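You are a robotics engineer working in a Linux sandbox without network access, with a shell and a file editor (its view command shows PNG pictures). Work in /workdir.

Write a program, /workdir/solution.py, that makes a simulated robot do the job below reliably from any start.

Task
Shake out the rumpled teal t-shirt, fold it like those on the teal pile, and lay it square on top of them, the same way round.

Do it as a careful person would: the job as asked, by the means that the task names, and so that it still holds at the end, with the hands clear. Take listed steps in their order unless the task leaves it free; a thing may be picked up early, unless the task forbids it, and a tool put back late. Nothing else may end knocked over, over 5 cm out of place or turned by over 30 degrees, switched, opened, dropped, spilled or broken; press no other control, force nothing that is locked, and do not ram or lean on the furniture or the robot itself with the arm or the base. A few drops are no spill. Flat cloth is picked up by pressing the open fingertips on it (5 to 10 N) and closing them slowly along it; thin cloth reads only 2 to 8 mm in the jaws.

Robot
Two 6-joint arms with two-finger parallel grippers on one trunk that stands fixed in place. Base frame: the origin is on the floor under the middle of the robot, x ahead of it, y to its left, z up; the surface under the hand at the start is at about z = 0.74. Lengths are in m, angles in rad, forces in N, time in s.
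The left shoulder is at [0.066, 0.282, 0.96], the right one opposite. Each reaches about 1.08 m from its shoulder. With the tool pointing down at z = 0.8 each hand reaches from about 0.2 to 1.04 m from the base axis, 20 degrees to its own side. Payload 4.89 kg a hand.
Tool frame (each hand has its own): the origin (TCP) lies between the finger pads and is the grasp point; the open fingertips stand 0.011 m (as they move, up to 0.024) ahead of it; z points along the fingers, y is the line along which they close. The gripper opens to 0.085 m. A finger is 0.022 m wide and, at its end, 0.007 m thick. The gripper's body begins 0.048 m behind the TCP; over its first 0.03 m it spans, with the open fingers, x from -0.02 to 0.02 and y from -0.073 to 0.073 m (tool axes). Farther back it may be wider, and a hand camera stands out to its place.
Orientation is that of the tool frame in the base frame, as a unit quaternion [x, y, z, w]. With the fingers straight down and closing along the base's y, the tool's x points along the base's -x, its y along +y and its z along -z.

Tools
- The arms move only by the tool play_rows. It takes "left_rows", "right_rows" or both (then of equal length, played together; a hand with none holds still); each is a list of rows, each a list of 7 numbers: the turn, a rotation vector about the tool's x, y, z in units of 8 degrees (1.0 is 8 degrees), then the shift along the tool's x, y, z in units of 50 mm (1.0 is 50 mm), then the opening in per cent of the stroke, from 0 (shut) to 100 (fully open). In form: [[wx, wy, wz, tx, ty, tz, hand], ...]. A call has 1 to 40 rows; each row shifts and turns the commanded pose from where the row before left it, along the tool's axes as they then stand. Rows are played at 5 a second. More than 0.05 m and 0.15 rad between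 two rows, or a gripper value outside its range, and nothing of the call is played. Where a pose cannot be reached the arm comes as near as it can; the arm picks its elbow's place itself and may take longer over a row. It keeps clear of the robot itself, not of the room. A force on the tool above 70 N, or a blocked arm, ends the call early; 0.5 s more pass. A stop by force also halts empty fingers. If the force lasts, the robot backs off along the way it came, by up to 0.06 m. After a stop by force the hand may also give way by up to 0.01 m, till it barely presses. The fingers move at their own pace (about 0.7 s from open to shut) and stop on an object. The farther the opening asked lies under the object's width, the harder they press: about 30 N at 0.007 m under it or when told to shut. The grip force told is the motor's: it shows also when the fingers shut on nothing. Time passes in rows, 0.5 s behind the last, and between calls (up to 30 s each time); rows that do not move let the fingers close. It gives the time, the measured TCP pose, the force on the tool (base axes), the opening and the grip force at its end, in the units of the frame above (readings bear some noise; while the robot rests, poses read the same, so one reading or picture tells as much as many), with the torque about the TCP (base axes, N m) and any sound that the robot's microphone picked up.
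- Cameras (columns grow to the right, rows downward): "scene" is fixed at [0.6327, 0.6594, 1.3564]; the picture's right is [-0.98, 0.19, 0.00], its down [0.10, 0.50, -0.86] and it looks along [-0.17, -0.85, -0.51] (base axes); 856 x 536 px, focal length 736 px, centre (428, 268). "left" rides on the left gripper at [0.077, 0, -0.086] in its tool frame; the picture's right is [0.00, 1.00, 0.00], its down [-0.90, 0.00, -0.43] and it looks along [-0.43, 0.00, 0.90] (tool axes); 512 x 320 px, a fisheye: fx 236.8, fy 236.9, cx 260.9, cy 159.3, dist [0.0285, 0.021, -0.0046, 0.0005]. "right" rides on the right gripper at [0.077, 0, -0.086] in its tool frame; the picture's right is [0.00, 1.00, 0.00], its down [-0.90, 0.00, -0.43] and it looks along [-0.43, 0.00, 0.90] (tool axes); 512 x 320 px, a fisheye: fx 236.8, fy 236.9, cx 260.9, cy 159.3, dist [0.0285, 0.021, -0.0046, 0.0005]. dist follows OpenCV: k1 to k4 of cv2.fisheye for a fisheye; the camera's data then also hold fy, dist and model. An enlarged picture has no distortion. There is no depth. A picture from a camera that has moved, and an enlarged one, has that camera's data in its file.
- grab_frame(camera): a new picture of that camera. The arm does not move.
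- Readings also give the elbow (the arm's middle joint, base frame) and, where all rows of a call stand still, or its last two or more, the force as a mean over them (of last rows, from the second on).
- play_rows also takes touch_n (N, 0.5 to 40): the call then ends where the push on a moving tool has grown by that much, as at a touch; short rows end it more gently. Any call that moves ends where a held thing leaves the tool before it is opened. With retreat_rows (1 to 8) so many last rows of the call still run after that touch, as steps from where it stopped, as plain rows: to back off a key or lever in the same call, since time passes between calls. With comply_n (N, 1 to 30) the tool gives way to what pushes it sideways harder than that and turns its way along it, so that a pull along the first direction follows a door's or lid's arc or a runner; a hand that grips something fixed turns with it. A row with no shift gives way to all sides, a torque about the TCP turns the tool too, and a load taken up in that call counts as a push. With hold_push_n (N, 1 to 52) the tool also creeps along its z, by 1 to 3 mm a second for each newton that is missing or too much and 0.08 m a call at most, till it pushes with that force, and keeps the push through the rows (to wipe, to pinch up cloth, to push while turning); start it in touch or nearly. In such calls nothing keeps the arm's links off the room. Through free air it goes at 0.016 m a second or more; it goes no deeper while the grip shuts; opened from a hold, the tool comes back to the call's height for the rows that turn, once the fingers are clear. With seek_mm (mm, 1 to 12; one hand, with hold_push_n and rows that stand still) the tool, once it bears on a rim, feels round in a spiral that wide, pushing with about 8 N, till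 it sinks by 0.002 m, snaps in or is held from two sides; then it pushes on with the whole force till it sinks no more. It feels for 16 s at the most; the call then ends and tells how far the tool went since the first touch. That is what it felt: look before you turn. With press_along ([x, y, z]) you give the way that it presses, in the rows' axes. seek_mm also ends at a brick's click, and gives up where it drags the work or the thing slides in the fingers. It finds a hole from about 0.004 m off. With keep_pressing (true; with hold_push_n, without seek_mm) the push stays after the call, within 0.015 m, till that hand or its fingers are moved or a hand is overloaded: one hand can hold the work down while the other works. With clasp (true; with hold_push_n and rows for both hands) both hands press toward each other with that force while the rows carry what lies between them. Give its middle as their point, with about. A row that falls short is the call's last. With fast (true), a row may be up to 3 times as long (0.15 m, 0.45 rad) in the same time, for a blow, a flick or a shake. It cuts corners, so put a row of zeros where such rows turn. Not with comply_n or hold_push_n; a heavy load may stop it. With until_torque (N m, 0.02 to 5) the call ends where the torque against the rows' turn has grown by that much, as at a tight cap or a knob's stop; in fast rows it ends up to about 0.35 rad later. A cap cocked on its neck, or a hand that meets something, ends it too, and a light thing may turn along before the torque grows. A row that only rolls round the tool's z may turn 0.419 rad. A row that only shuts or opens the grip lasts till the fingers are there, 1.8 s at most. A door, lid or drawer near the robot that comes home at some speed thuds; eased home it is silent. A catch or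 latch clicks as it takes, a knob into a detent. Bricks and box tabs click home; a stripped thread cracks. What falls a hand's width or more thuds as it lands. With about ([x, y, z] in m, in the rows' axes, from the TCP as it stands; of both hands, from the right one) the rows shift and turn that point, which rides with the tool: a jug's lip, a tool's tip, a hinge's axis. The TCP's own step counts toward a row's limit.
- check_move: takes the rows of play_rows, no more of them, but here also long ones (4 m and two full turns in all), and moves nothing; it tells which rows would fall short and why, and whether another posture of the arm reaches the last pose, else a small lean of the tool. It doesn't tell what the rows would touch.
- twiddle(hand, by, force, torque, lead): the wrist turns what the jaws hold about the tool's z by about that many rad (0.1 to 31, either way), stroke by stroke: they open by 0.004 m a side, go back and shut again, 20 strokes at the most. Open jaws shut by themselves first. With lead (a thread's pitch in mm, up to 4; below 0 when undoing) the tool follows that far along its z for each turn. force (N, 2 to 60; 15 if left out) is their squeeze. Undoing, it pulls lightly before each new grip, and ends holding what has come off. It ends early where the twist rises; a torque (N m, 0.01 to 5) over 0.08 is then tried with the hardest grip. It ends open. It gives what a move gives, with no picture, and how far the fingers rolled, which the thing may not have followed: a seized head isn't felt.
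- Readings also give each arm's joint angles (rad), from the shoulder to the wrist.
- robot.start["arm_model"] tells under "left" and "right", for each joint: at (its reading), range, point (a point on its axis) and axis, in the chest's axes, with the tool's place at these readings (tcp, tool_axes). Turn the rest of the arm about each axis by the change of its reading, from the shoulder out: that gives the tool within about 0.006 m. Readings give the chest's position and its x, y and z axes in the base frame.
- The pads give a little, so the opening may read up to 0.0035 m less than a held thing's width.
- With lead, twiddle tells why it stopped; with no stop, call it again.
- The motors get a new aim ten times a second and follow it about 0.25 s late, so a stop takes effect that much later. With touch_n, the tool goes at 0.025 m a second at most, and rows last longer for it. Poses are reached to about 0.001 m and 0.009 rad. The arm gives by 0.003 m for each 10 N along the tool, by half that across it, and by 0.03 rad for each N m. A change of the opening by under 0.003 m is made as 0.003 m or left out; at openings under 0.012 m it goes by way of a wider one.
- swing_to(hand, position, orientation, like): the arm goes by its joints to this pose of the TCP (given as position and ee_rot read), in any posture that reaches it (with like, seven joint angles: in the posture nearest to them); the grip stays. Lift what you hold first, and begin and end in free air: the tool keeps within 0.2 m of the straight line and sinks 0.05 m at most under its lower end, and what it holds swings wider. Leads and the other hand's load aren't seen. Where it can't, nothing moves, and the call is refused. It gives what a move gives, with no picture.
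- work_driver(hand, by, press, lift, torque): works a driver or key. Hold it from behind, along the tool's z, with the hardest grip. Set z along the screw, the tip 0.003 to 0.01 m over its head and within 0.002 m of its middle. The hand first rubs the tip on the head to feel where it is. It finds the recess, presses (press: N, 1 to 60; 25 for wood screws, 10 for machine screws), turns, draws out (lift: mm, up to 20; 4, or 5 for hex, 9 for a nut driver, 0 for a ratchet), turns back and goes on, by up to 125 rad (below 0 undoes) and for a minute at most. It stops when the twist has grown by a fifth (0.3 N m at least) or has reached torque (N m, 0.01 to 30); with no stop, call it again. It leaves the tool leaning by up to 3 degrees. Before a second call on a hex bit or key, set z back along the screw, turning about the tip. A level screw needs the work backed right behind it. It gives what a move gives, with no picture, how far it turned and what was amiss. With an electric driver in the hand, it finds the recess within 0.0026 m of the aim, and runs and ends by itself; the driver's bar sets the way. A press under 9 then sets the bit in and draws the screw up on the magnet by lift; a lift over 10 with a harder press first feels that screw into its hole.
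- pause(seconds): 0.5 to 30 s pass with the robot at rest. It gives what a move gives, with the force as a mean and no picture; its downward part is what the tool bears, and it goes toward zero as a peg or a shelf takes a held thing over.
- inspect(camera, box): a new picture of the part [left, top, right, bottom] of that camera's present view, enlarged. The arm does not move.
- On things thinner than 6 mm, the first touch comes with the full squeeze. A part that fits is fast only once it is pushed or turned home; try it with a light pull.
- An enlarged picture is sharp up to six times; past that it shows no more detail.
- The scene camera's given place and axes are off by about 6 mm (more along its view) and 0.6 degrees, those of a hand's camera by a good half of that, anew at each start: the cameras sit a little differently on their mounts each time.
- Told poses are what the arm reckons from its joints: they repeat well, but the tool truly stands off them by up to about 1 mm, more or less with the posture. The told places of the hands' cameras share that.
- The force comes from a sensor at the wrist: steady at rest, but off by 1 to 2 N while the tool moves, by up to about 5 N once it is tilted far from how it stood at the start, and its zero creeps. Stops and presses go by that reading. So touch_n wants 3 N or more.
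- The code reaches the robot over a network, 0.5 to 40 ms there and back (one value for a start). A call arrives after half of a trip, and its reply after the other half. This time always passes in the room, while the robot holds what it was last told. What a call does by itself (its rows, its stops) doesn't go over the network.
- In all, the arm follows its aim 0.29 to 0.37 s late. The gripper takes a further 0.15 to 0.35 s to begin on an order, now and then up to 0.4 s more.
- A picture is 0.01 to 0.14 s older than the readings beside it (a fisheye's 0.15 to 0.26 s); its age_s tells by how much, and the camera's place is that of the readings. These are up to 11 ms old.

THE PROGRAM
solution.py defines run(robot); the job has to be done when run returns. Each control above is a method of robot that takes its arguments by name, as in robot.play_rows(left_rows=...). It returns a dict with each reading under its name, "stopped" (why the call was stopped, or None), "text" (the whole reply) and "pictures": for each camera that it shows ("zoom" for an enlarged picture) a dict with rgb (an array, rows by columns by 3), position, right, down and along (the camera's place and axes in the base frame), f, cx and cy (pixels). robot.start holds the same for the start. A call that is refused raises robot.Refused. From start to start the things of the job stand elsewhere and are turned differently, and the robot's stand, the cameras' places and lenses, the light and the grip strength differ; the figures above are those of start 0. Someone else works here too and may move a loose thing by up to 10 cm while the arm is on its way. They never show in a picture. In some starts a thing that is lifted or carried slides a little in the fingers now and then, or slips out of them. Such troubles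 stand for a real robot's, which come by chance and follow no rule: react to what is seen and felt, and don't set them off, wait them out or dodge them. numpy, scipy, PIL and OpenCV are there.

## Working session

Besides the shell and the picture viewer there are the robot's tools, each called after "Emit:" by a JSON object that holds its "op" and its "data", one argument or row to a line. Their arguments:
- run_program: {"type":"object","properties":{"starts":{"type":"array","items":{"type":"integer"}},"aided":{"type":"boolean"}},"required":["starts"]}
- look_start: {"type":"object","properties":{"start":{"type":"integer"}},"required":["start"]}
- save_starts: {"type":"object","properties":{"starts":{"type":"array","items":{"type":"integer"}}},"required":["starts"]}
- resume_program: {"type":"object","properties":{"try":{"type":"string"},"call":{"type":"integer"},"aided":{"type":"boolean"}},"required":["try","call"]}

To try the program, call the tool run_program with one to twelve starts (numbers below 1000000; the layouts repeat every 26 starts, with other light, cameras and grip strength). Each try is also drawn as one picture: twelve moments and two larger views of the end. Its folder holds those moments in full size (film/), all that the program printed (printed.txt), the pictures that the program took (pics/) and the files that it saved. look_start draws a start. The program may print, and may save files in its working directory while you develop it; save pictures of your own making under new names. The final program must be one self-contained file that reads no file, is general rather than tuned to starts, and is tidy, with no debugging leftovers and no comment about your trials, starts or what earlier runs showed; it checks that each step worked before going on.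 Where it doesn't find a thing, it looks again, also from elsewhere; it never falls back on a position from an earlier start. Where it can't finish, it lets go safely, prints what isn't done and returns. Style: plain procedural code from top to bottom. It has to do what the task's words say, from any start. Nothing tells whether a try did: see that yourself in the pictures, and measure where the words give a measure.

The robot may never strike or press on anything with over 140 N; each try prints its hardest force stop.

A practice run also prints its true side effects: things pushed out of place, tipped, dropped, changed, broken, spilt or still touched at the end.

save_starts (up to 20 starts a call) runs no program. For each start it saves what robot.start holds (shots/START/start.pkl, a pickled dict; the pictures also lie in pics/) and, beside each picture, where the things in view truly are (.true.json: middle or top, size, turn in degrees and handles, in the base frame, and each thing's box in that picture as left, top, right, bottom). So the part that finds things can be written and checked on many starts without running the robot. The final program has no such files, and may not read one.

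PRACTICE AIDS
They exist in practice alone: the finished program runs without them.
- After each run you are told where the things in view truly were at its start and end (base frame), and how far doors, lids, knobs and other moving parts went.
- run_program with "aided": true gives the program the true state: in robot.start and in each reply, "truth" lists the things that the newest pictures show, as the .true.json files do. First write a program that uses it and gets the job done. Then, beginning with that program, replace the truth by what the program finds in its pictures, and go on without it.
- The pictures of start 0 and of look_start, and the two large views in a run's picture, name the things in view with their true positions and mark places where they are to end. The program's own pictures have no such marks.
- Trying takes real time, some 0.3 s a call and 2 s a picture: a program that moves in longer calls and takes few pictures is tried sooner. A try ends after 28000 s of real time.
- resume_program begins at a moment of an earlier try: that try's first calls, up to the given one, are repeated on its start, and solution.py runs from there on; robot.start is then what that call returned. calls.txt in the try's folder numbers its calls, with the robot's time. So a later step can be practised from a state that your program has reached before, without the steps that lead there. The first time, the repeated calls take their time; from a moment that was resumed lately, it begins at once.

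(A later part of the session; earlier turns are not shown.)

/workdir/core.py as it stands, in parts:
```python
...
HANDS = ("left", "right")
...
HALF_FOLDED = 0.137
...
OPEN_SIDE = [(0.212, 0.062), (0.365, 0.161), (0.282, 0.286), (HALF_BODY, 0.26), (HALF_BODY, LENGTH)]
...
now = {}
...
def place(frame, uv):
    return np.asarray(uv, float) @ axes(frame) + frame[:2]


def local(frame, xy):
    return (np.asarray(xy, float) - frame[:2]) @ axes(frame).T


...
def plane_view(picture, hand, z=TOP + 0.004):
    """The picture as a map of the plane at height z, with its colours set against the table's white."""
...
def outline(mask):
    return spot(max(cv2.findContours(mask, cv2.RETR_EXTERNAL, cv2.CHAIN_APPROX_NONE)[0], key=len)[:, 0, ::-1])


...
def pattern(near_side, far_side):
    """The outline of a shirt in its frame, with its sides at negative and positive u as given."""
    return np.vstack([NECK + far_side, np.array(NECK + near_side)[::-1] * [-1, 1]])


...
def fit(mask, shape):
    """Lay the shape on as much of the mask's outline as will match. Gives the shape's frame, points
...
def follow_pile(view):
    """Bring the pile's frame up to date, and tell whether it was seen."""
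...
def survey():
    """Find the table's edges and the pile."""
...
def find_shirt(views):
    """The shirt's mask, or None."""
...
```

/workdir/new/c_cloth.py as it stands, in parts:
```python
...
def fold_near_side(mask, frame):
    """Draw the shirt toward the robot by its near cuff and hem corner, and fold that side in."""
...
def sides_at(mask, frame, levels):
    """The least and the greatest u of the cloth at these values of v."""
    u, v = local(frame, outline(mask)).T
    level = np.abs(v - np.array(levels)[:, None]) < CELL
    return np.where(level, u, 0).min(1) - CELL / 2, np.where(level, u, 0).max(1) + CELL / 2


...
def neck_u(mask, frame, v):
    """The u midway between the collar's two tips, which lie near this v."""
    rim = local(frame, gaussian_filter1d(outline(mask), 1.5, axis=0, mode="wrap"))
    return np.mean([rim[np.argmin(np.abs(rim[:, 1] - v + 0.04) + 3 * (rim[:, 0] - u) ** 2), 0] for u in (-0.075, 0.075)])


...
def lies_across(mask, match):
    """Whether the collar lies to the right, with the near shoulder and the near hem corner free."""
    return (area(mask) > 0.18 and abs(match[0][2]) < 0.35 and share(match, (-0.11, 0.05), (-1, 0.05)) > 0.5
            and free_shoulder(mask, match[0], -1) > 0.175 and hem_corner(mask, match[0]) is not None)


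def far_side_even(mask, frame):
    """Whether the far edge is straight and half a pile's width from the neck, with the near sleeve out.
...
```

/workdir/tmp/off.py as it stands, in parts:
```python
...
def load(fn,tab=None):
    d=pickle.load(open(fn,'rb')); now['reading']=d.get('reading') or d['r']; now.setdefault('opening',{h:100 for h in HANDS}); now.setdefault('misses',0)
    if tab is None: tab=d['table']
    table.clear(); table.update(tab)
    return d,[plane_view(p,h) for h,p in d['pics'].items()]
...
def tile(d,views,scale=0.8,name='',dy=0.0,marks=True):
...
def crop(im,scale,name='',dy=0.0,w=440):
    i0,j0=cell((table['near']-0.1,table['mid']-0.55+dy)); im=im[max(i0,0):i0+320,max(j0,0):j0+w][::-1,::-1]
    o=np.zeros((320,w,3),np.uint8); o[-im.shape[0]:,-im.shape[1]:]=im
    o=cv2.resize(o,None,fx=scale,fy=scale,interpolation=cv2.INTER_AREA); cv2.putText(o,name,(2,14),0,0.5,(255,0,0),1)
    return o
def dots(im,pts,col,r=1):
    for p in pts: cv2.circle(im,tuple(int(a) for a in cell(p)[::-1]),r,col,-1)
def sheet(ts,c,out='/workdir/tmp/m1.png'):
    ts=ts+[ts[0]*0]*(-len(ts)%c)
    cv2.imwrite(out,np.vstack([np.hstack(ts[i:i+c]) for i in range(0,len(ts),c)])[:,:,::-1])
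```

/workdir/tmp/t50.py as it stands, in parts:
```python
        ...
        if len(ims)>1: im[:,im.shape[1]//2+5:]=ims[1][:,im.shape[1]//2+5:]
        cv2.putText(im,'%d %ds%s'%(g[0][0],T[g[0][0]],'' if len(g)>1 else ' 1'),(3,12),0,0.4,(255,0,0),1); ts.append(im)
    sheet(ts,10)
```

```bash
cd /workdir && sed -i "s/'%d %ds%s'%(g\[0\]\[0\],T\[g\[0\]\[0\]\],/'%d %s'%(g[0][0],/" tmp/t50.py && python3 tmp/t50.py 219 && cp tmp/m1.png tmp/seq219.png; sed -n 1,400p new/b_see.py
```

```text
# ---------------------------------------------------------------- seeing

def cell(xy):
    index = np.rint((np.asarray(xy)[:2] - MAP_ORIGIN) / CELL).astype(int)
    return tuple(np.clip(index, 0, np.array(MAP_X.shape) - 1))


def spot(index):
    return np.asarray(index, float) * CELL + MAP_ORIGIN


def disc(radius):
    return cv2.getStructuringElement(cv2.MORPH_ELLIPSE, (2 * round(radius / CELL) + 1,) * 2)


def project(picture, points):
    """The pixels of a hand's fisheye camera that show these points."""
    offset = np.asarray(points, np.float32) - np.float32(picture["position"])
    x, y, z = (offset @ np.float32(picture[axis]) for axis in ("right", "down", "along"))
    radius = np.hypot(x, y) + 1e-9
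    angle = np.arctan2(radius, z)
    k, square = np.float32(picture["dist"]), angle * angle
    bent = angle * (1 + square * (k[0] + square * (k[1] + square * (k[2] + square * k[3]))))
    scale = np.where(angle < 1.12, bent / radius, 1e6)
    return np.float32(picture["cx"] + picture["f"] * scale * x), np.float32(picture["cy"] + picture["fy"] * scale * y)


def unhidden(picture, hand):
    """The pixels that the hand's own gripper does not cover."""
    position, rotation = pose(hand)
    width = now["reading"][hand + "_width"]
    boxes = [((-0.024, 0.024), (-0.078, 0.078), (-0.085, -0.043))]
    for s in (-1, 1):
        boxes.append(((-0.014, 0.014), (s * (width / 2 - 0.003), s * (width / 2 + 0.012)), (-0.03, finger_lead(width) + 0.003)))
        boxes.append(((-0.018, 0.018), (s * (width / 2 - 0.006), s * (width / 2 + 0.03)), (-0.05, finger_lead(width) - 0.034)))
    free = np.zeros(picture["rgb"].shape[:2], np.uint8)
    free[1:-1, 1:-1] = 1
    for box in boxes:
        grid = np.stack(np.meshgrid(*[np.linspace(*span, 4) for span in box]), -1).reshape(-1, 3)
        pixels = np.stack(project(picture, position + rotation.apply(grid)), -1)
        pixels = pixels[np.abs(pixels).max(1) < 5000]
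        if len(pixels) > 2:
            cv2.fillConvexPoly(free, cv2.convexHull(np.int32(pixels)), 0)
    return free


def plane_view(picture, hand, z=TOP + 0.004):
    """The picture as a map of the plane at height z, with its colours set against the table's white."""
    columns, rows = project(picture, np.stack([MAP_X, MAP_Y, np.full_like(MAP_X, z)], -1))
    seen = cv2.remap(unhidden(picture, hand), columns, rows, cv2.INTER_NEAREST) > 0
    rgb = cv2.blur(cv2.remap(picture["rgb"], columns, rows, cv2.INTER_LINEAR), (3, 3)).astype(np.float32) + 3
    top = seen & (MAP_X > table["near"] + 0.03) & (MAP_X < table["far"] - 0.05) & (np.abs(MAP_Y - table["mid"]) < 0.45)
    samples = rgb[top if top.sum() > 500 else seen]
    rgb /= np.median(samples[samples.min(1) >= np.percentile(samples.min(1), 80)], 0)
    r, g, b = np.moveaxis(rgb, -1, 0)
    teal = seen & (g - r > 0.11 * (g + r)) & (b < 1.12 * g)
    distance = np.hypot(MAP_X - picture["position"][0], MAP_Y - picture["position"][1])
    return {"picture": picture, "hand": hand, "seen": seen, "rgb": rgb, "teal": teal,
            "pale": seen & ~teal & (r + g + b > 1.3), "orange": seen & (r > 1.3 * b) & (r > 0.55),
            "weight": np.float32(1 / (1 + (distance / 0.6) ** 2))}


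def take_views(hands=HANDS):
    now["reading"] = now["robot"].pause(seconds=0.5)
    return [plane_view(now["robot"].grab_frame(camera=hand)["pictures"][hand], hand) for hand in hands]


def blobs(mask, least):
    """The mask's parts of more than this area, with their holes filled, the largest first."""
    mask = cv2.morphologyEx(np.uint8(mask), cv2.MORPH_OPEN, np.ones((3, 3), np.uint8))
    mask = cv2.morphologyEx(mask, cv2.MORPH_CLOSE, disc(0.005))
    contours = sorted(cv2.findContours(mask, cv2.RETR_EXTERNAL, cv2.CHAIN_APPROX_NONE)[0], key=cv2.contourArea)
    return [cv2.drawContours(np.zeros_like(mask), [contour], 0, 1, -1)
            for contour in contours[::-1] if cv2.contourArea(contour) * CELL ** 2 > least]


def outline(mask):
    return spot(max(cv2.findContours(mask, cv2.RETR_EXTERNAL, cv2.CHAIN_APPROX_NONE)[0], key=len)[:, 0, ::-1])


def edge(mask, point, inward, reach=0.06):
    """Where the mask begins on the line through this point."""
    for t in np.arange(-reach, reach, CELL / 2):
        if mask[cell(point + t * inward)]:
            return point + t * inward
    raise RuntimeError("the cloth's edge is not where it was expected")


def area(mask):
    return mask.sum() * CELL ** 2


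def along_rim(rim, corner, distance, way):
    """The point of the rim that lies this far from the corner, on the side this way."""
    out = rim - corner
    return rim[np.argmax(out @ way - 5 * np.abs(np.linalg.norm(out, axis=1) - distance))]


def way_in(mask, point):
    inside = spot(np.argwhere(mask))
    return unit(inside[np.linalg.norm(inside - point, axis=1) < 0.05].mean(0) - point)


def pattern(near_side, far_side):
    """The outline of a shirt in its frame, with its sides at negative and positive u as given."""
    return np.vstack([NECK + far_side, np.array(NECK + near_side)[::-1] * [-1, 1]])


def folded_pattern():
    """The outline of a folded shirt about its middle."""
    return np.minimum(pattern(FOLDED_SIDE, FOLDED_SIDE), [1, FOLDED_LENGTH]) - [0, FOLDED_LENGTH / 2]


def resample(polygon, step):
    """Evenly spaced points of a closed line, and its outward normals there."""
    polygon = np.vstack([polygon, polygon[:1]])
    run = np.r_[0, np.cumsum(np.linalg.norm(np.diff(polygon, axis=0), axis=1))]
    points = np.stack([np.interp(np.arange(0, run[-1] - step / 2, step), run, column) for column in polygon.T], 1)
    normals = (np.roll(points, -1, 0) - np.roll(points, 1, 0))[:, ::-1] * [1, -1]
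    return points, np.sign(np.sum(points * normals)) * normals / np.linalg.norm(normals, axis=1)[:, None]


def fit(mask, shape):
    """Lay the shape on as much of the mask's outline as will match. Gives the shape's frame, points
    along the shape, and how well each of them is matched (0 to 1; nan beyond the table's edge)."""
    rim, rim_normals = resample(gaussian_filter1d(outline(mask), 2, axis=0, mode="wrap"), 0.005)
    on_table = rim[:, 0] > table["near"] + 0.008
    if on_table.sum() < 30:
        raise RuntimeError("too little of the cloth is on the table")
    rim, rim_normals = (rim + CELL / 2 * rim_normals)[on_table], rim_normals[on_table]
    tree = cKDTree(np.c_[rim, 0.02 * rim_normals])
    points, normals = resample(shape, 0.01)
    middle = points.mean(0)
    weights = np.where((points[:, 1] < shape[:, 1].min() + 0.1) & (np.abs(points[:, 0]) < 0.16), 2.0, 1.0)

    guesses = []
    for angle in np.radians(np.arange(0, 360, 4)):
        turned = axes((0, 0, angle))
        i, j = np.nonzero(normals @ turned @ rim_normals[::2].T > 0.93)
        bins = np.int32((rim[::2][j] - (points[i] - middle) @ turned + [0.5, 1.6]) / 0.012)
        votes = np.bincount(bins[:, 0] * 270 + bins[:, 1], weights[i], 200 * 270).astype(float)
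        votes = cv2.GaussianBlur(votes.reshape(200, 270), (3, 3), 0)
        peak = np.array(np.unravel_index(votes.argmax(), votes.shape))
        guesses.append((votes.max(), np.r_[(peak + 0.5) * 0.012 - [0.5, 1.6] - middle @ turned, angle]))

    results = []
    for _, frame in sorted(guesses, key=lambda guess: -guess[0])[:14]:
        for reach in (0.025, 0.02, 0.014, 0.01, 0.01):
            placed = place(frame, points)
            distances, j = tree.query(np.c_[placed, 0.02 * normals @ axes(frame)])
            trust = weights * np.exp(-(distances / reach) ** 2)
            arms, n = placed - placed.mean(0), rim_normals[j]
            slopes = np.c_[n, arms[:, 0] * n[:, 1] - arms[:, 1] * n[:, 0]]
            change = np.linalg.solve(slopes.T @ (slopes * trust[:, None]) + np.diag([0.1, 0.1, 0.01]),
                                     slopes.T @ (trust * ((rim[j] - placed) * n).sum(1)))
            origin = place(np.r_[placed.mean(0) + change[:2], change[2]], frame[:2] - placed.mean(0))
            frame = np.r_[origin, frame[2] + change[2]]
        hits = np.exp(-(tree.query(np.c_[place(frame, points), 0.02 * normals @ axes(frame)])[0] / 0.014) ** 2)
        results.append((weights @ hits, frame, hits))
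    _, frame, hits = max(results, key=lambda result: result[0])
    hits[place(frame, points)[:, 0] < table["near"] + 0.012] = np.nan
    return np.r_[frame[:2], np.radians(wrapped(np.degrees(frame[2])))], points, hits


def share(match, u_range=(-1, 1), v_range=(-1, 1)):
    """How well this part of a fitted shape is matched."""
    _, points, hits = match
    u, v = points.T
    part = hits[(u > min(u_range)) & (u < max(u_range)) & (v > v_range[0]) & (v < v_range[1])]
    return float(np.nanmean(part)) if np.isfinite(part).any() else 0.5


def around_pile(margin):
    u, v = np.moveaxis(local(table["pile"], np.dstack([MAP_X, MAP_Y])), -1, 0)
    return (np.abs(u) < HALF_FOLDED + margin) & (np.abs(v) < FOLDED_LENGTH / 2 + 0.01 + margin)


def solid(mask):
    return sum(blobs(mask, 0.003), np.zeros(mask.shape, np.uint8))


def find_pile(view, zone=True):
    """The frame of the teal thing in this zone that is shaped like a folded shirt, or None."""
    above = plane_view(view["picture"], view["hand"], PILE_TOP - 0.01)
    footprint = solid(view["teal"]) & solid(above["teal"]) & zone
    best = max((fit(part, folded_pattern()) for part in blobs(footprint, 0.06)), key=share, default=None)
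    return best[0] if best is not None and share(best) > 0.55 else None


def follow_pile(view):
    """Bring the pile's frame up to date, and tell whether it was seen."""
    frame = find_pile(view, around_pile(0.12))
    if frame is None or np.linalg.norm(frame[:2] - table["pile"][:2]) > 0.13:
        return False
    turned = (frame[2] - table["pile"][2] + np.pi / 2) % np.pi - np.pi / 2
    table["pile"] = np.r_[frame[:2], table["pile"][2] + turned]
    return True


def first_drop(profile):
    """The index of the first marked fall in this profile."""
    fall = np.nan_to_num(np.convolve(profile.filled(np.nan), [-1, -1, -1, -1, 0, 1, 1, 1, 1], "valid"))
    first = np.argmax(fall >= 0.35 * fall.max())
    return 4 + first + int(np.argmax(fall[first:first + 6]))


def measure_table(views, pile):
    """Find the table's edges, going out from the pile's outline."""
    (i0, j0), (i1, j1) = cell(pile.min(0)), cell(pile.max(0) + [0, 0.5])
    hidden = [np.repeat((~view["seen"] | view["teal"])[..., None], 3, -1) for view in views]
    rgb = np.ma.mean(np.ma.array([view["rgb"] for view in views], mask=hidden), 0)
    near = i0 - first_drop(np.ma.median(rgb[max(0, i0 - 56):i0 + 1, j0:j1, 1], 1)[::-1])
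    left = j1 + first_drop(np.ma.median(rgb[i0:i1, j1:j1 + 240, 2], 0))
    table["near"], table["left"] = spot((near, left))
    table["far"] = table["near"] + TABLE_DEPTH
    table["mid"] = (table["left"] + pile[:, 1].max()) / 2


def survey():
    """Find the table's edges and the pile."""
    for x, y in ((0.5, 0), (0.56, -0.15), (0.44, 0.15)):
        table.update(near=0.1, far=0.9, mid=y)
        move({hand: (np.array([x, y + 0.25 * SIDE[hand], 1.3]), aim(0, -10), 100) for hand in HANDS}, fast=True)
        views = take_views()
        parts = blobs(views[0]["teal"] | views[1]["teal"], 0.03)
        if parts:
            measure_table(views, outline(max(parts, key=lambda part: share(fit(part, folded_pattern())))))
            move({hand: look_pose(hand, table["mid"] - 0.03 + 0.3 * SIDE[hand]) for hand in HANDS}, fast=True)
            table["pile"] = find_pile(take_views(["right"])[0])
            if table["pile"] is not None:
                return
    raise RuntimeError("the pile was not found")


def find_shirt(views):
    """The shirt's mask, or None."""
    teal, pale = (cv2.GaussianBlur(sum(view[kind] * view["weight"] for view in views), (0, 0), 1.6)
                  for kind in ("teal", "pale"))
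    printed = np.any([view["orange"] for view in views], 0) & (MAP_Y < table["left"] - 0.02) & (MAP_X > table["near"] + 0.02)
    zone = ((MAP_X > table["near"] - 0.06) & (MAP_X < table["far"] + 0.02)
            & (MAP_Y < table["left"] + 0.2) & (MAP_Y > table["pile"][1] - 0.1) & ~around_pile(0.016))
    parts = blobs(((teal > pale + 0.03) | printed) & zone, 0.003)
    return parts[0] if parts else None


def print_area(mask, views):
    inner = cv2.erode(mask, disc(0.02)) > 0
    return max(area(view["pale"] & inner) for view in views)


def look_pose(hand, y, near=0.0):
    """A pose high over the table from which the hand's camera takes in its depth from x = near on."""
    near = max(near, table["near"])
    for x in np.arange(min(near + 0.2, 0.6), 0.25, -0.03):
        position = np.array([x, y, 1.32])
        for tilt in range(-10, 40, 2):
            rotation = aim(0, tilt)
            camera = position + rotation.apply([0.077, 0, -0.086])
            nearest = camera[0] + (camera[2] - TOP) * np.tan(np.radians(tilt - 11))
            if near - 0.09 < nearest < near - 0.02 and fits(hand, position, rotation):
                return position, rotation, 100
    raise RuntimeError("a place to look from is out of reach")


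def look():
    """Raise both hands and find the shirt, from other places too if need be."""
    for aside in (0, 0.15, -0.15):
        move({hand: look_pose(hand, table["mid"] + 0.22 * SIDE[hand] + aside) for hand in HANDS}, fast=True)
        views = take_views()
        follow_pile(views[1])
        mask = find_shirt(views)
        if mask is not None:
            return mask, views
    raise RuntimeError("the shirt was not found")


def glance(hands):
    """The shirt's mask as these hands see it from where they are."""
    mask = find_shirt(take_views(hands))
    if mask is None:
        raise RuntimeError("the shirt is out of sight")
    return mask
```

View /workdir/tmp/seq219.png

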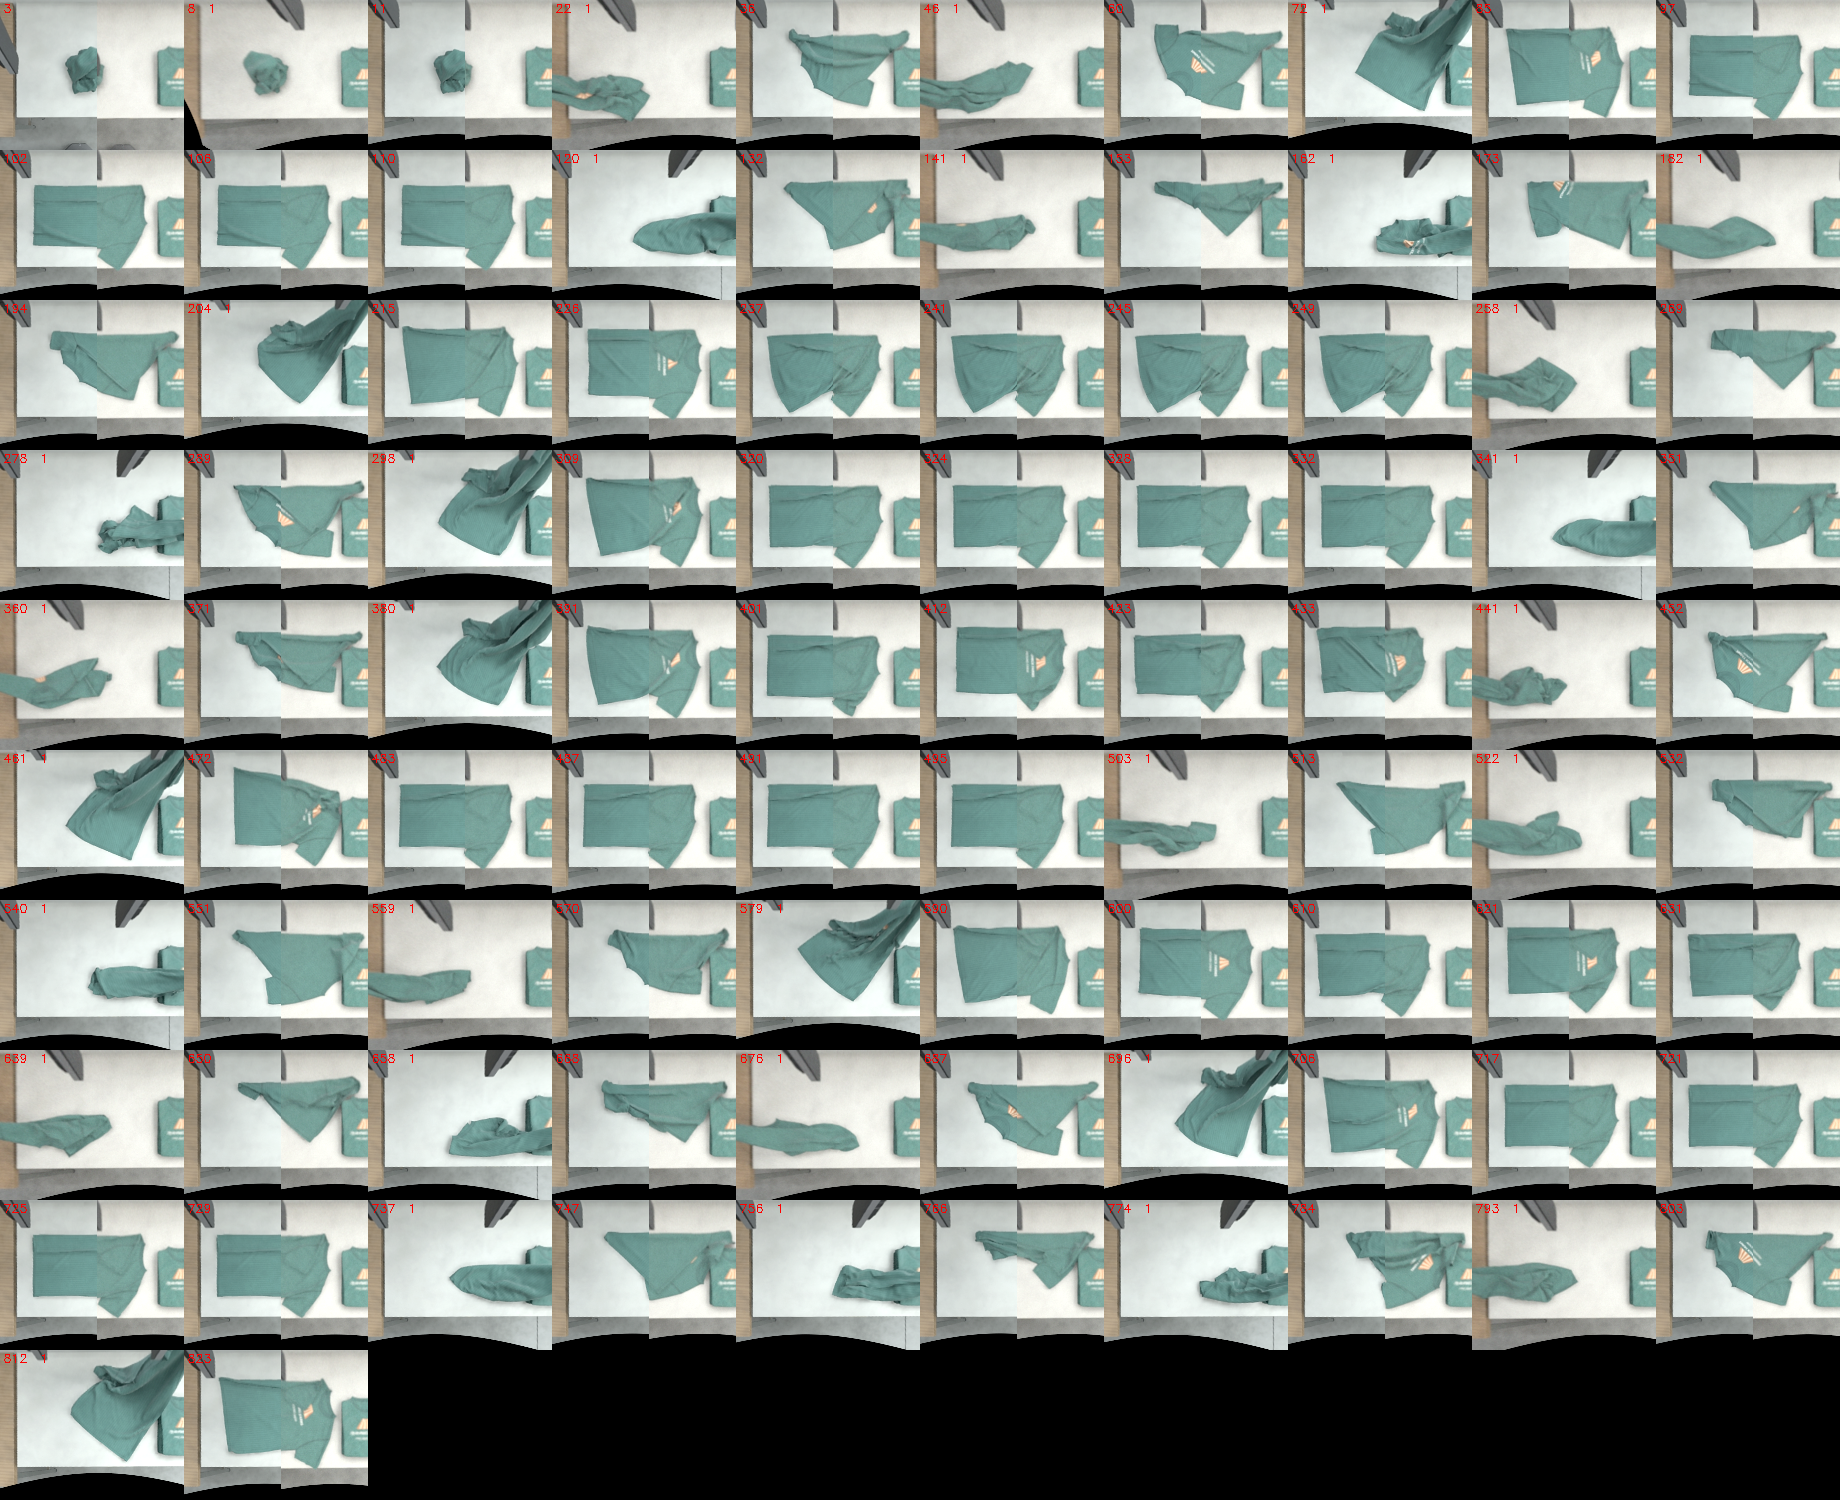

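```bash
cd /workdir && cat tmp/off.py; sed -n 1,260p new/a_base.py; cat runs/028_start219/pics/097_left.json | head -60
```

```text
"""offline helpers: load a look pickle (old or new format) into core's state"""
import pickle,sys,glob,os,time
exec(open('/workdir/core.py').read())
def load(fn,tab=None):
    d=pickle.load(open(fn,'rb')); now['reading']=d.get('reading') or d['r']; now.setdefault('opening',{h:100 for h in HANDS}); now.setdefault('misses',0)
    if tab is None: tab=d['table']
    table.clear(); table.update(tab)
    return d,[plane_view(p,h) for h,p in d['pics'].items()]
def old_survey(rundir):
    fn=sorted(glob.glob(rundir+'/*_look.pkl'))[0]
    d=pickle.load(open(fn,'rb')); now['reading']=d.get('reading') or d['r']
    class R:
        def grab_frame(s,camera): return {'pictures':d['pics']}
    now['robot']=R(); g=globals(); mv=g['move']; g['move']=lambda *a,**k:None
    try: survey()
    finally: g['move']=mv
    return dict(table),d
def tile(d,views,scale=0.8,name='',dy=0.0,marks=True):
    acc=0;n=0
    for v in views:
        c=np.exp(-((MAP_Y-v['picture']['position'][1])/0.2)**2*0.5)+1e-6; wt=v['seen']*c**3; acc=acc+v['rgb']*wt[...,None]; n=n+wt
    im=np.uint8(np.clip(255*(0.85*acc/(n[...,None]+1e-30))**0.75,0,255)).copy()
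    if d.get('T') and marks:
        for k,q in enumerate(d['T']['own_corners']+[d['T']['neck']]):
            cv2.circle(im,tuple(int(a) for a in cell(q)[::-1]),4,[(255,0,0),(255,120,0),(0,0,255),(0,160,255),(255,0,255)][k],-1 if q[2]<0.78 else 1)
    return im
def crop(im,scale,name='',dy=0.0,w=440):
    i0,j0=cell((table['near']-0.1,table['mid']-0.55+dy)); im=im[max(i0,0):i0+320,max(j0,0):j0+w][::-1,::-1]
    o=np.zeros((320,w,3),np.uint8); o[-im.shape[0]:,-im.shape[1]:]=im
    o=cv2.resize(o,None,fx=scale,fy=scale,interpolation=cv2.INTER_AREA); cv2.putText(o,name,(2,14),0,0.5,(255,0,0),1)
    return o
def dots(im,pts,col,r=1):
    for p in pts: cv2.circle(im,tuple(int(a) for a in cell(p)[::-1]),r,col,-1)
def sheet(ts,c,out='/workdir/tmp/m1.png'):
    ts=ts+[ts[0]*0]*(-len(ts)%c)
    cv2.imwrite(out,np.vstack([np.hstack(ts[i:i+c]) for i in range(0,len(ts),c)])[:,:,::-1])
"""Shake out a rumpled t-shirt, fold it like those on the pile and lay it square on top of them.

The shirt is hung by its corners, its shoulders and its sides until it lies flat. Its sides are
folded in and its collar half is folded over. Only one hand reaches the pile where it stands, so
the pile is slid up to the folded shirt, both hands draw the shirt onto it, and it is slid back.

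A frame is (x, y, angle) on the table; its u runs across a shirt and its v from collar to hem.
"""
from contextlib import suppress

import cv2
import numpy as np
from scipy.ndimage import gaussian_filter1d
from scipy.spatial import cKDTree
from scipy.spatial.transform import Rotation

HANDS = ("left", "right")
SIDE = {"left": 1, "right": -1}
OTHER = {"left": "right", "right": "left"}
STROKE = 0.085
SHUT_TIP = 0.024

TOP = 0.74
PILE_TOP = TOP + 0.039
TABLE_DEPTH = 0.70

LENGTH = 0.675
HALF_BODY = 0.228
HALF_FOLDED = 0.137
FOLDED_LENGTH = 0.345
LEEWAY = 0.018
NECK = [(0.02, 0.02), (0.05, 0.012), (0.075, 0)]
OPEN_SIDE = [(0.212, 0.062), (0.365, 0.161), (0.282, 0.286), (HALF_BODY, 0.26), (HALF_BODY, LENGTH)]
FOLDED_SIDE = [(HALF_FOLDED, 0.031), (HALF_FOLDED, LENGTH)]

CELL = 0.0025
MAP_ORIGIN = np.array([0.0, -1.1])
MAP_X, MAP_Y = np.meshgrid(np.arange(0.0, 1.3, CELL), np.arange(-1.1, 0.95, CELL), indexing="ij")

now = {}
table = {}


# ---------------------------------------------------------------- plane geometry

def unit(v):
    return np.asarray(v, float) / (np.linalg.norm(v) + 1e-12)


def at(xy, z):
    return np.array([xy[0], xy[1], z])


def angle_of(v):
    return np.degrees(np.arctan2(v[1], v[0]))


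def wrapped(degrees):
    return (degrees + 180) % 360 - 180


def axes(frame):
    """The frame's u and v directions, as rows."""
    c, s = np.cos(frame[2]), np.sin(frame[2])
    return np.array([[c, s], [-s, c]])


def place(frame, uv):
    return np.asarray(uv, float) @ axes(frame) + frame[:2]


def local(frame, xy):
    return (np.asarray(xy, float) - frame[:2]) @ axes(frame).T


# ---------------------------------------------------------------- the arms

def pose(hand):
    reading = now["reading"]
    return np.array(reading[hand + "_position"]), Rotation.from_quat(reading[hand + "_ee_rot"])


def fingertips(hand):
    position, rotation = pose(hand)
    return position + rotation.apply([0, 0, SHUT_TIP])


def finger_lead(width):
    """How far the fingertips stand ahead of the TCP at this opening."""
    return SHUT_TIP - 0.057 + np.sqrt(0.057 ** 2 - (width / 2 - 0.006) ** 2)


def holds(hand, least=0.0013):
    return now["opening"][hand] == 0 and now["reading"][hand + "_width"] > least


def check_grips():
    if not all(holds(hand) for hand in HANDS):
        raise RuntimeError("the cloth slipped")


def aim(azimuth=0, tilt=0, yaw=0):
    """The tool pointing down, turned by yaw about the vertical and then tilted toward the azimuth."""
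    a = np.radians(azimuth)
    lean = Rotation.from_rotvec(np.radians(tilt) * np.array([np.sin(a), -np.cos(a), 0]))
    return lean * Rotation.from_euler("z", yaw, degrees=True) * Rotation.from_quat([0, 1, 0, 0])


def yaw_of(hand):
    rotation = pose(hand)[1]
    z = rotation.apply([0, 0, 1])
    upright = Rotation.from_rotvec(unit(np.cross(z, [0, 0, -1])) * np.arccos(np.clip(-z[2], -1, 1)))
    return wrapped(angle_of((upright * rotation).apply([0, 1, 0])) - 90)


def shoulder_of(hand):
    return np.array([0.06, 0.42 * SIDE[hand], 0.96])


def bearing(hand, xy):
    return angle_of(np.asarray(xy)[:2] - shoulder_of(hand)[:2])


def joints(hand, position, rotation):
    """The arm's joints from the TCP to the shoulder, and how squarely the wrist stands (0 to 1)."""
    shoulder, z = shoulder_of(hand), rotation.apply([0, 0, 1])
    wrist = position - 0.242 * z
    out = wrist - shoulder
    swing = np.arctan2(out[1], out[0]) + SIDE[hand] * np.arcsin(min(1, 0.134 / np.hypot(out[0], out[1])))
    normal = np.array([-np.sin(swing), np.cos(swing), 0])
    link, offset = np.cross(z, normal), 0.134 * SIDE[hand] * normal
    inner = wrist - 0.1 * unit(link)
    line = inner + offset - shoulder
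    span = np.linalg.norm(line)
    along = np.clip((span ** 2 + 0.425 ** 2 - 0.392 ** 2) / (2 * span), 0, 0.425)
    elbow = shoulder + (along * line + np.sqrt(0.425 ** 2 - along ** 2) * np.cross(line, normal)) / span
    chain = [position, wrist, inner, inner + offset, elbow, elbow - offset, shoulder - offset]
    return np.array(chain), np.linalg.norm(link)


def fits(hand, position, rotation, stretch=0.80):
    """Whether the arm reaches this pose with the hand clear of the table, the wall and the trunk."""
    chain, squareness = joints(hand, position, rotation)
    shoulder = shoulder_of(hand)
    body = position + rotation.apply([[0, 0, -0.06], [0, 0, -0.3], [0.04, 0, -0.086]])
    rim = position + rotation.apply([[0.11, 0.025, -0.065], [0.11, -0.025, -0.065], [0, 0.07, -0.05],
                                     [0, -0.07, -0.05], [-0.08, 0, -0.13]])
    return (0.24 < np.linalg.norm(chain[3] - shoulder) < stretch and squareness > 0.35
            and np.linalg.norm(chain[1, :2] - shoulder[:2]) > 0.19
            and rotation.apply([1, 0, 0]) @ unit(chain[1] - chain[2]) < 0.87
            and body[:, 0].max() < table["far"] - 0.135
            and rim[:, 2].min() > TOP + 0.008 and rim[np.argmin(rim[:, 2]), 0] > 0.15)


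def skeleton(hand, position, rotation):
    chain = joints(hand, position, rotation)[0]
    links = chain[:-1] + np.linspace(0, 1, 7)[:, None, None] * np.diff(chain, axis=0)
    return np.vstack([links.reshape(-1, 3), position + rotation.apply([0.065, 0, -0.086])])


def arm_gap(a, b):
    return float(np.sqrt(((a[:, None] - b) ** 2).sum(-1).min()))


def cheapest(tries, pose_for):
    """The first few of the (cost, aim's arguments) for which pose_for gives a position."""
    found = []
    for cost, angles in sorted(tries):
        rotation = aim(*angles)
        position = pose_for(rotation)
        if position is not None:
            found.append((cost, position, rotation))
        if len(found) == 24:
            break
    return found


def choose(options):
    """Of each hand's (cost, position, rotation), the cheapest that leave room between the arms."""
    if not all(options.values()):
        raise RuntimeError("a place is out of reach")
    if len(options) == 1:
        return {hand: found[0][1:] for hand, found in options.items()}
    left, right = ([(cost, (p, r), skeleton(hand, p, r)) for cost, p, r in options[hand]] for hand in HANDS)
    a, b = min(((a, b) for a in left for b in right),
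               key=lambda pair: pair[0][0] + pair[1][0] + 2000 * max(0, 0.17 - arm_gap(pair[0][2], pair[1][2])))
    if arm_gap(a[2], b[2]) < 0.13:
        raise RuntimeError("the arms are in each other's way")
    return {"left": a[1], "right": b[1]}


def carry_options(hand, tip, yaw, azimuth, tilt, spare=0):
    """Poses with the shut fingertips at this point and room to shift on by `spare`, by how far they
    point from the way asked."""
    def pose_for(rotation):
        position = tip - rotation.apply([0, 0, SHUT_TIP])
        return position if fits(hand, position, rotation) and fits(hand, position + spare, rotation, 0.815) else None

    wish = np.radians(tilt)
    tries = [(0, (azimuth, tilt, yaw)), (abs(tilt), (0, 0, yaw))]
    for swerve in range(-180, 180, 15):
        for lean in np.radians(range(10, 101, 10)):
            nearness = np.cos(lean) * np.cos(wish) + np.sin(lean) * np.sin(wish) * np.cos(np.radians(swerve))
            tries.append((np.degrees(np.arccos(min(1, nearness))), (azimuth + swerve, np.degrees(lean), yaw)))
    return cheapest(tries, pose_for)


def carry(tips, yaws, azimuth, tilt, spare=0, **pace):
    """A leg that takes the shut fingertips to these points, tilted toward the azimuth where the arms allow."""
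    poses = choose({hand: carry_options(hand, tip, yaws[hand], azimuth, tilt, spare) for hand, tip in tips.items()})
    return dict({hand: (*poses[hand], 0) for hand in tips}, **pace)


def shifted(shifts, opening=None, **pace):
    """A leg that shifts the hands from where they stand now."""
    return dict({hand: (pose(hand)[0] + shift, None, opening) for hand, shift in shifts.items()}, **pace)


def move(*legs, **options):
    """Play the legs. Each gives hands their (position, rotation, opening), with None for a part that
    stays, and may ask for a least number of "rows" or a longest "step"."""
    poses = {hand: pose(hand) for hand in HANDS if any(hand in leg for leg in legs)}
    rows = {hand: [] for hand in poses}
    pace = 2.9 if options.get("fast") else 0.97
    for leg in legs:
        count, changes = leg.get("rows", 1), {}
        for hand, (position, rotation) in poses.items():
            goal, heading, opening = leg.get(hand, (None, None, None))
            shift = np.zeros(3) if goal is None else goal - position
            spin = np.zeros(3) if heading is None else (rotation.inv() * heading).as_rotvec()
            now["opening"][hand] = now["opening"][hand] if opening is None else opening
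            count = max(count, np.linalg.norm(shift) / leg.get("step", 0.05 * pace), np.linalg.norm(spin) / (0.15 * pace))
            changes[hand] = shift, spin
        count = int(np.ceil(count))
        for hand, (shift, spin) in changes.items():
            position, rotation = poses[hand]
            for i in range(count):
                step = (rotation * Rotation.from_rotvec(spin * i / count)).inv().apply(shift / count)
                rows[hand].append([float(a) for a in (*np.degrees(spin / count) / 8, *step / 0.05, now["opening"][hand])])
            poses[hand] = position + shift, rotation * Rotation.from_rotvec(spin)
    for first in range(0, max(map(len, rows.values())), 40):
        part = {hand + "_rows": played[first:first + 40] for hand, played in rows.items()}
        now["reading"] = now["robot"].play_rows(**part, **options)
        if now["reading"]["stopped"] and "touch_n" in options:
            return
        if now["reading"]["stopped"]:
            raise RuntimeError(now["reading"]["stopped"])
    if any(np.linalg.norm(pose(hand)[0] - goal) > 0.06 for hand, (goal, _) in poses.items()):
        raise RuntimeError("a hand fell short of its place")


{"position": [0.5203, 0.1313, 1.4022], "right": [0.0001, 1.0, 0.0015], "down": [0.885, -0.0008, 0.4656], "along": [0.4656, 0.0013, -0.885], "f": 236.8, "cx": 260.9, "cy": 159.3, "fy": 236.9, "dist": [0.0285, 0.021, -0.0046, 0.0005], "model": "fisheye", "age_s": 0.175}
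```

```bash
cd /workdir && cat > tmp/t51.py <<'EOF'
# offline replay of looks from a run's pics (pose from the camera's data)
exec(open('/workdir/tmp/off.py').read())
import json,traceback
from PIL import Image
CAM=np.array([[0,1,0],[-0.9,0,-0.43],[-0.43,0,0.9]]).T
def pic(d,n,h):
    f='%s/pics/%03d_%s.json'%(d,n,h); p=json.load(open(f)); p['rgb']=np.array(Image.open(f[:-5]+'.png').convert('RGB'))
    R=Rotation.from_matrix(np.array([p['right'],p['down'],p['along']]).T@np.linalg.inv(CAM))
    now.setdefault('reading',{}).update({h+'_position':np.array(p['position'])-R.apply([0.077,0,-0.086]),h+'_ee_rot':R.as_quat(),h+'_width':0.085})
    return p
def numbers(d): return sorted((int(os.path.basename(f)[:3]),os.path.basename(f)[4:-5]) for f in glob.glob(d+'/pics/*.json') if '000_' not in f)
def begin(d):
    now.update(opening={h:100 for h in HANDS},misses=0,corners=0,turns=0,shade=0.056,far_fold=HALF_FOLDED+0.004)
    seq=iter(numbers(d)); g=globals(); g['move']=lambda *a,**k:None
    g['take_views']=lambda hands=HANDS:[plane_view(pic(d,*next(seq)),h) for h in hands]
    survey()
def views_at(d,n): return [plane_view(pic(d,n+i,h),h) for i,h in enumerate(HANDS)]
if __name__=='__main__':
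    d='runs/028_start219'; begin(d); print(table); ts=[]
    for n in (97,237,320,483,717):
        views=views_at(d,n); follow_pile(views[1]); mask=find_shirt(views); match=fit(mask,pattern(OPEN_SIDE,OPEN_SIDE))
        frame=np.r_[place(match[0],(neck_u(mask,match[0],0),0)),match[0][2]]
        print(n,frame.round(3),lies_across(mask,match),far_side_even(mask,frame),sides_at(mask,frame,[0.18,0.63,0.65])[1].round(3),local(frame,outline(mask))[:,1].max().round(3))
        try: fold_near_side(mask,frame)
        except Exception as e: print('   ',e,[ (f.name,f.lineno) for f in traceback.extract_tb(e.__traceback__)][1:])
        im=tile({},views); dots(im,outline(mask)[::3],(255,0,0)); dots(im,[place(frame,(HALF_FOLDED,v)) for v in (0.18,0.65)],(0,0,255),3); ts.append(crop(im,1,str(n)))
    sheet(ts,3)
EOF
python3 tmp/t51.py
```

```text
{'near': np.float64(0.5), 'far': np.float64(1.2), 'mid': np.float64(0.0824999999999999), 'left': np.float64(0.5074999999999998), 'pile': array([ 0.73667179, -0.48317729,  1.59142842])}
97 [ 0.844 -0.278 -0.02 ] True True [0.139 0.13  0.132] 0.675
    a pinch caught too little cloth [('fold_near_side', 823), ('pinch', 592)]
237 [ 0.86  -0.266 -0.047] True True [0.126 0.097 0.093] 0.681
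    a pinch caught too little cloth [('fold_near_side', 823), ('pinch', 592)]
320 [ 0.856 -0.274  0.01 ] True True [0.127 0.136 0.137] 0.675
    a pinch caught too little cloth [('fold_near_side', 823), ('pinch', 592)]
483 [ 0.851 -0.265 -0.006] True True [0.139 0.139 0.136] 0.678
    a pinch caught too little cloth [('fold_near_side', 823), ('pinch', 592)]
717 [ 0.861 -0.271  0.013] True True [0.13  0.138 0.136] 0.676
    a pinch caught too little cloth [('fold_near_side', 823), ('pinch', 592)]
```

View /workdir/tmp/m1.png

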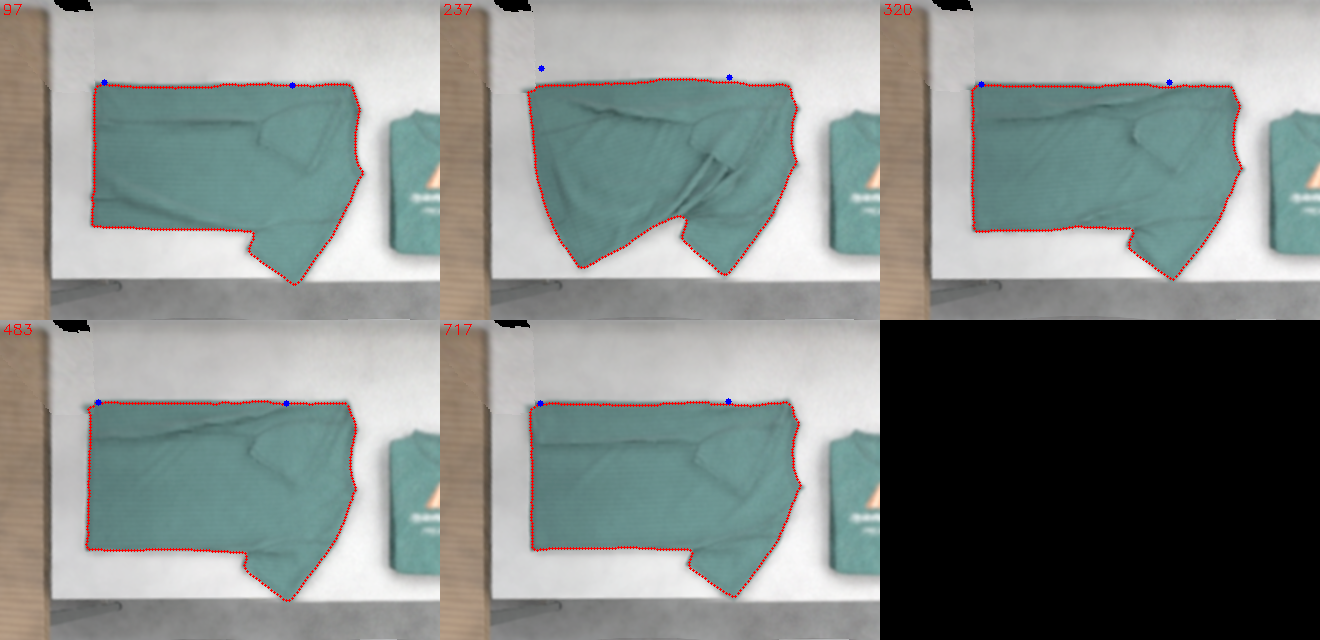

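```bash
cd /workdir && sed -n 70,125p runs/028_start219/calls.txt | tr '\n' ';'; echo; ls runs/028_start219/pics | grep png | sed -n 1,40p | tr '\n' ' '; echo; grep grab runs/028_start219/calls.txt | head -37 | cut -d' ' -f1,2 | tr '\n' ';'
```

```text
70 149.1 s play_rows;71 152.8 s play_rows;72 155.2 s play_rows;73 157.7 s play_rows;74 158.8 s pause;75 158.8 s grab_frame;76 158.8 s grab_frame;77 160.6 s play_rows;78 161.6 s pause;79 161.6 s grab_frame;80 161.7 s grab_frame;81 162.6 s play_rows;82 163.7 s pause;83 163.7 s grab_frame;84 163.7 s grab_frame;85 164.7 s play_rows;86 165.7 s pause;87 165.7 s grab_frame;88 165.7 s grab_frame;89 167.4 s play_rows;90 171.1 s play_rows;91 172.4 s play_rows;92 175.2 s play_rows;93 179.3 s play_rows;94 180.3 s pause;95 180.3 s grab_frame;96 182.6 s play_rows;97 185.8 s play_rows;98 189.1 s play_rows;99 192.7 s play_rows;100 195.6 s play_rows;101 198.9 s play_rows;102 202.4 s play_rows;103 204.8 s play_rows;104 205.8 s pause;105 205.8 s grab_frame;106 205.9 s grab_frame;107 208.5 s play_rows;108 213.1 s play_rows;109 215.3 s play_rows;110 218.0 s play_rows;111 222.3 s play_rows;112 223.3 s pause;113 223.3 s grab_frame;114 225.6 s play_rows;115 229.2 s play_rows;116 232.1 s play_rows;117 236.1 s play_rows;118 238.9 s play_rows;119 242.3 s play_rows;120 245.6 s play_rows;121 248.1 s play_rows;122 249.1 s pause;123 249.1 s grab_frame;124 249.2 s grab_frame;125 251.0 s play_rows;
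000_left.png 000_right.png 000_scene.png 003_left.png 004_right.png 008_right.png 011_left.png 012_right.png 022_right.png 036_left.png 037_right.png 046_right.png 060_left.png 061_right.png 072_left.png 085_left.png 086_right.png 097_left.png 098_right.png 102_left.png 103_right.png 106_left.png 107_right.png 110_left.png 111_right.png 120_left.png 132_left.png 133_right.png 141_right.png 153_left.png 154_right.png 162_left.png 173_left.png 174_right.png 182_right.png 194_left.png 195_right.png 204_left.png 215_left.png 216_right.png 
3 3.1;4 3.1;7 5.5;10 8.2;11 8.3;18 23.6;28 47.4;29 47.5;36 64.2;46 90.1;47 90.2;55 112.2;65 138.0;66 138.1;75 158.8;76 158.8;79 161.6;80 161.7;83 163.7;84 163.7;87 165.7;88 165.7;95 180.3;105 205.8;106 205.9;113 223.3;123 249.1;124 249.2;131 263.9;141 288.1;142 288.1;149 304.6;159 329.5;160 329.5;168 350.6;178 375.5;179 375.5;
```

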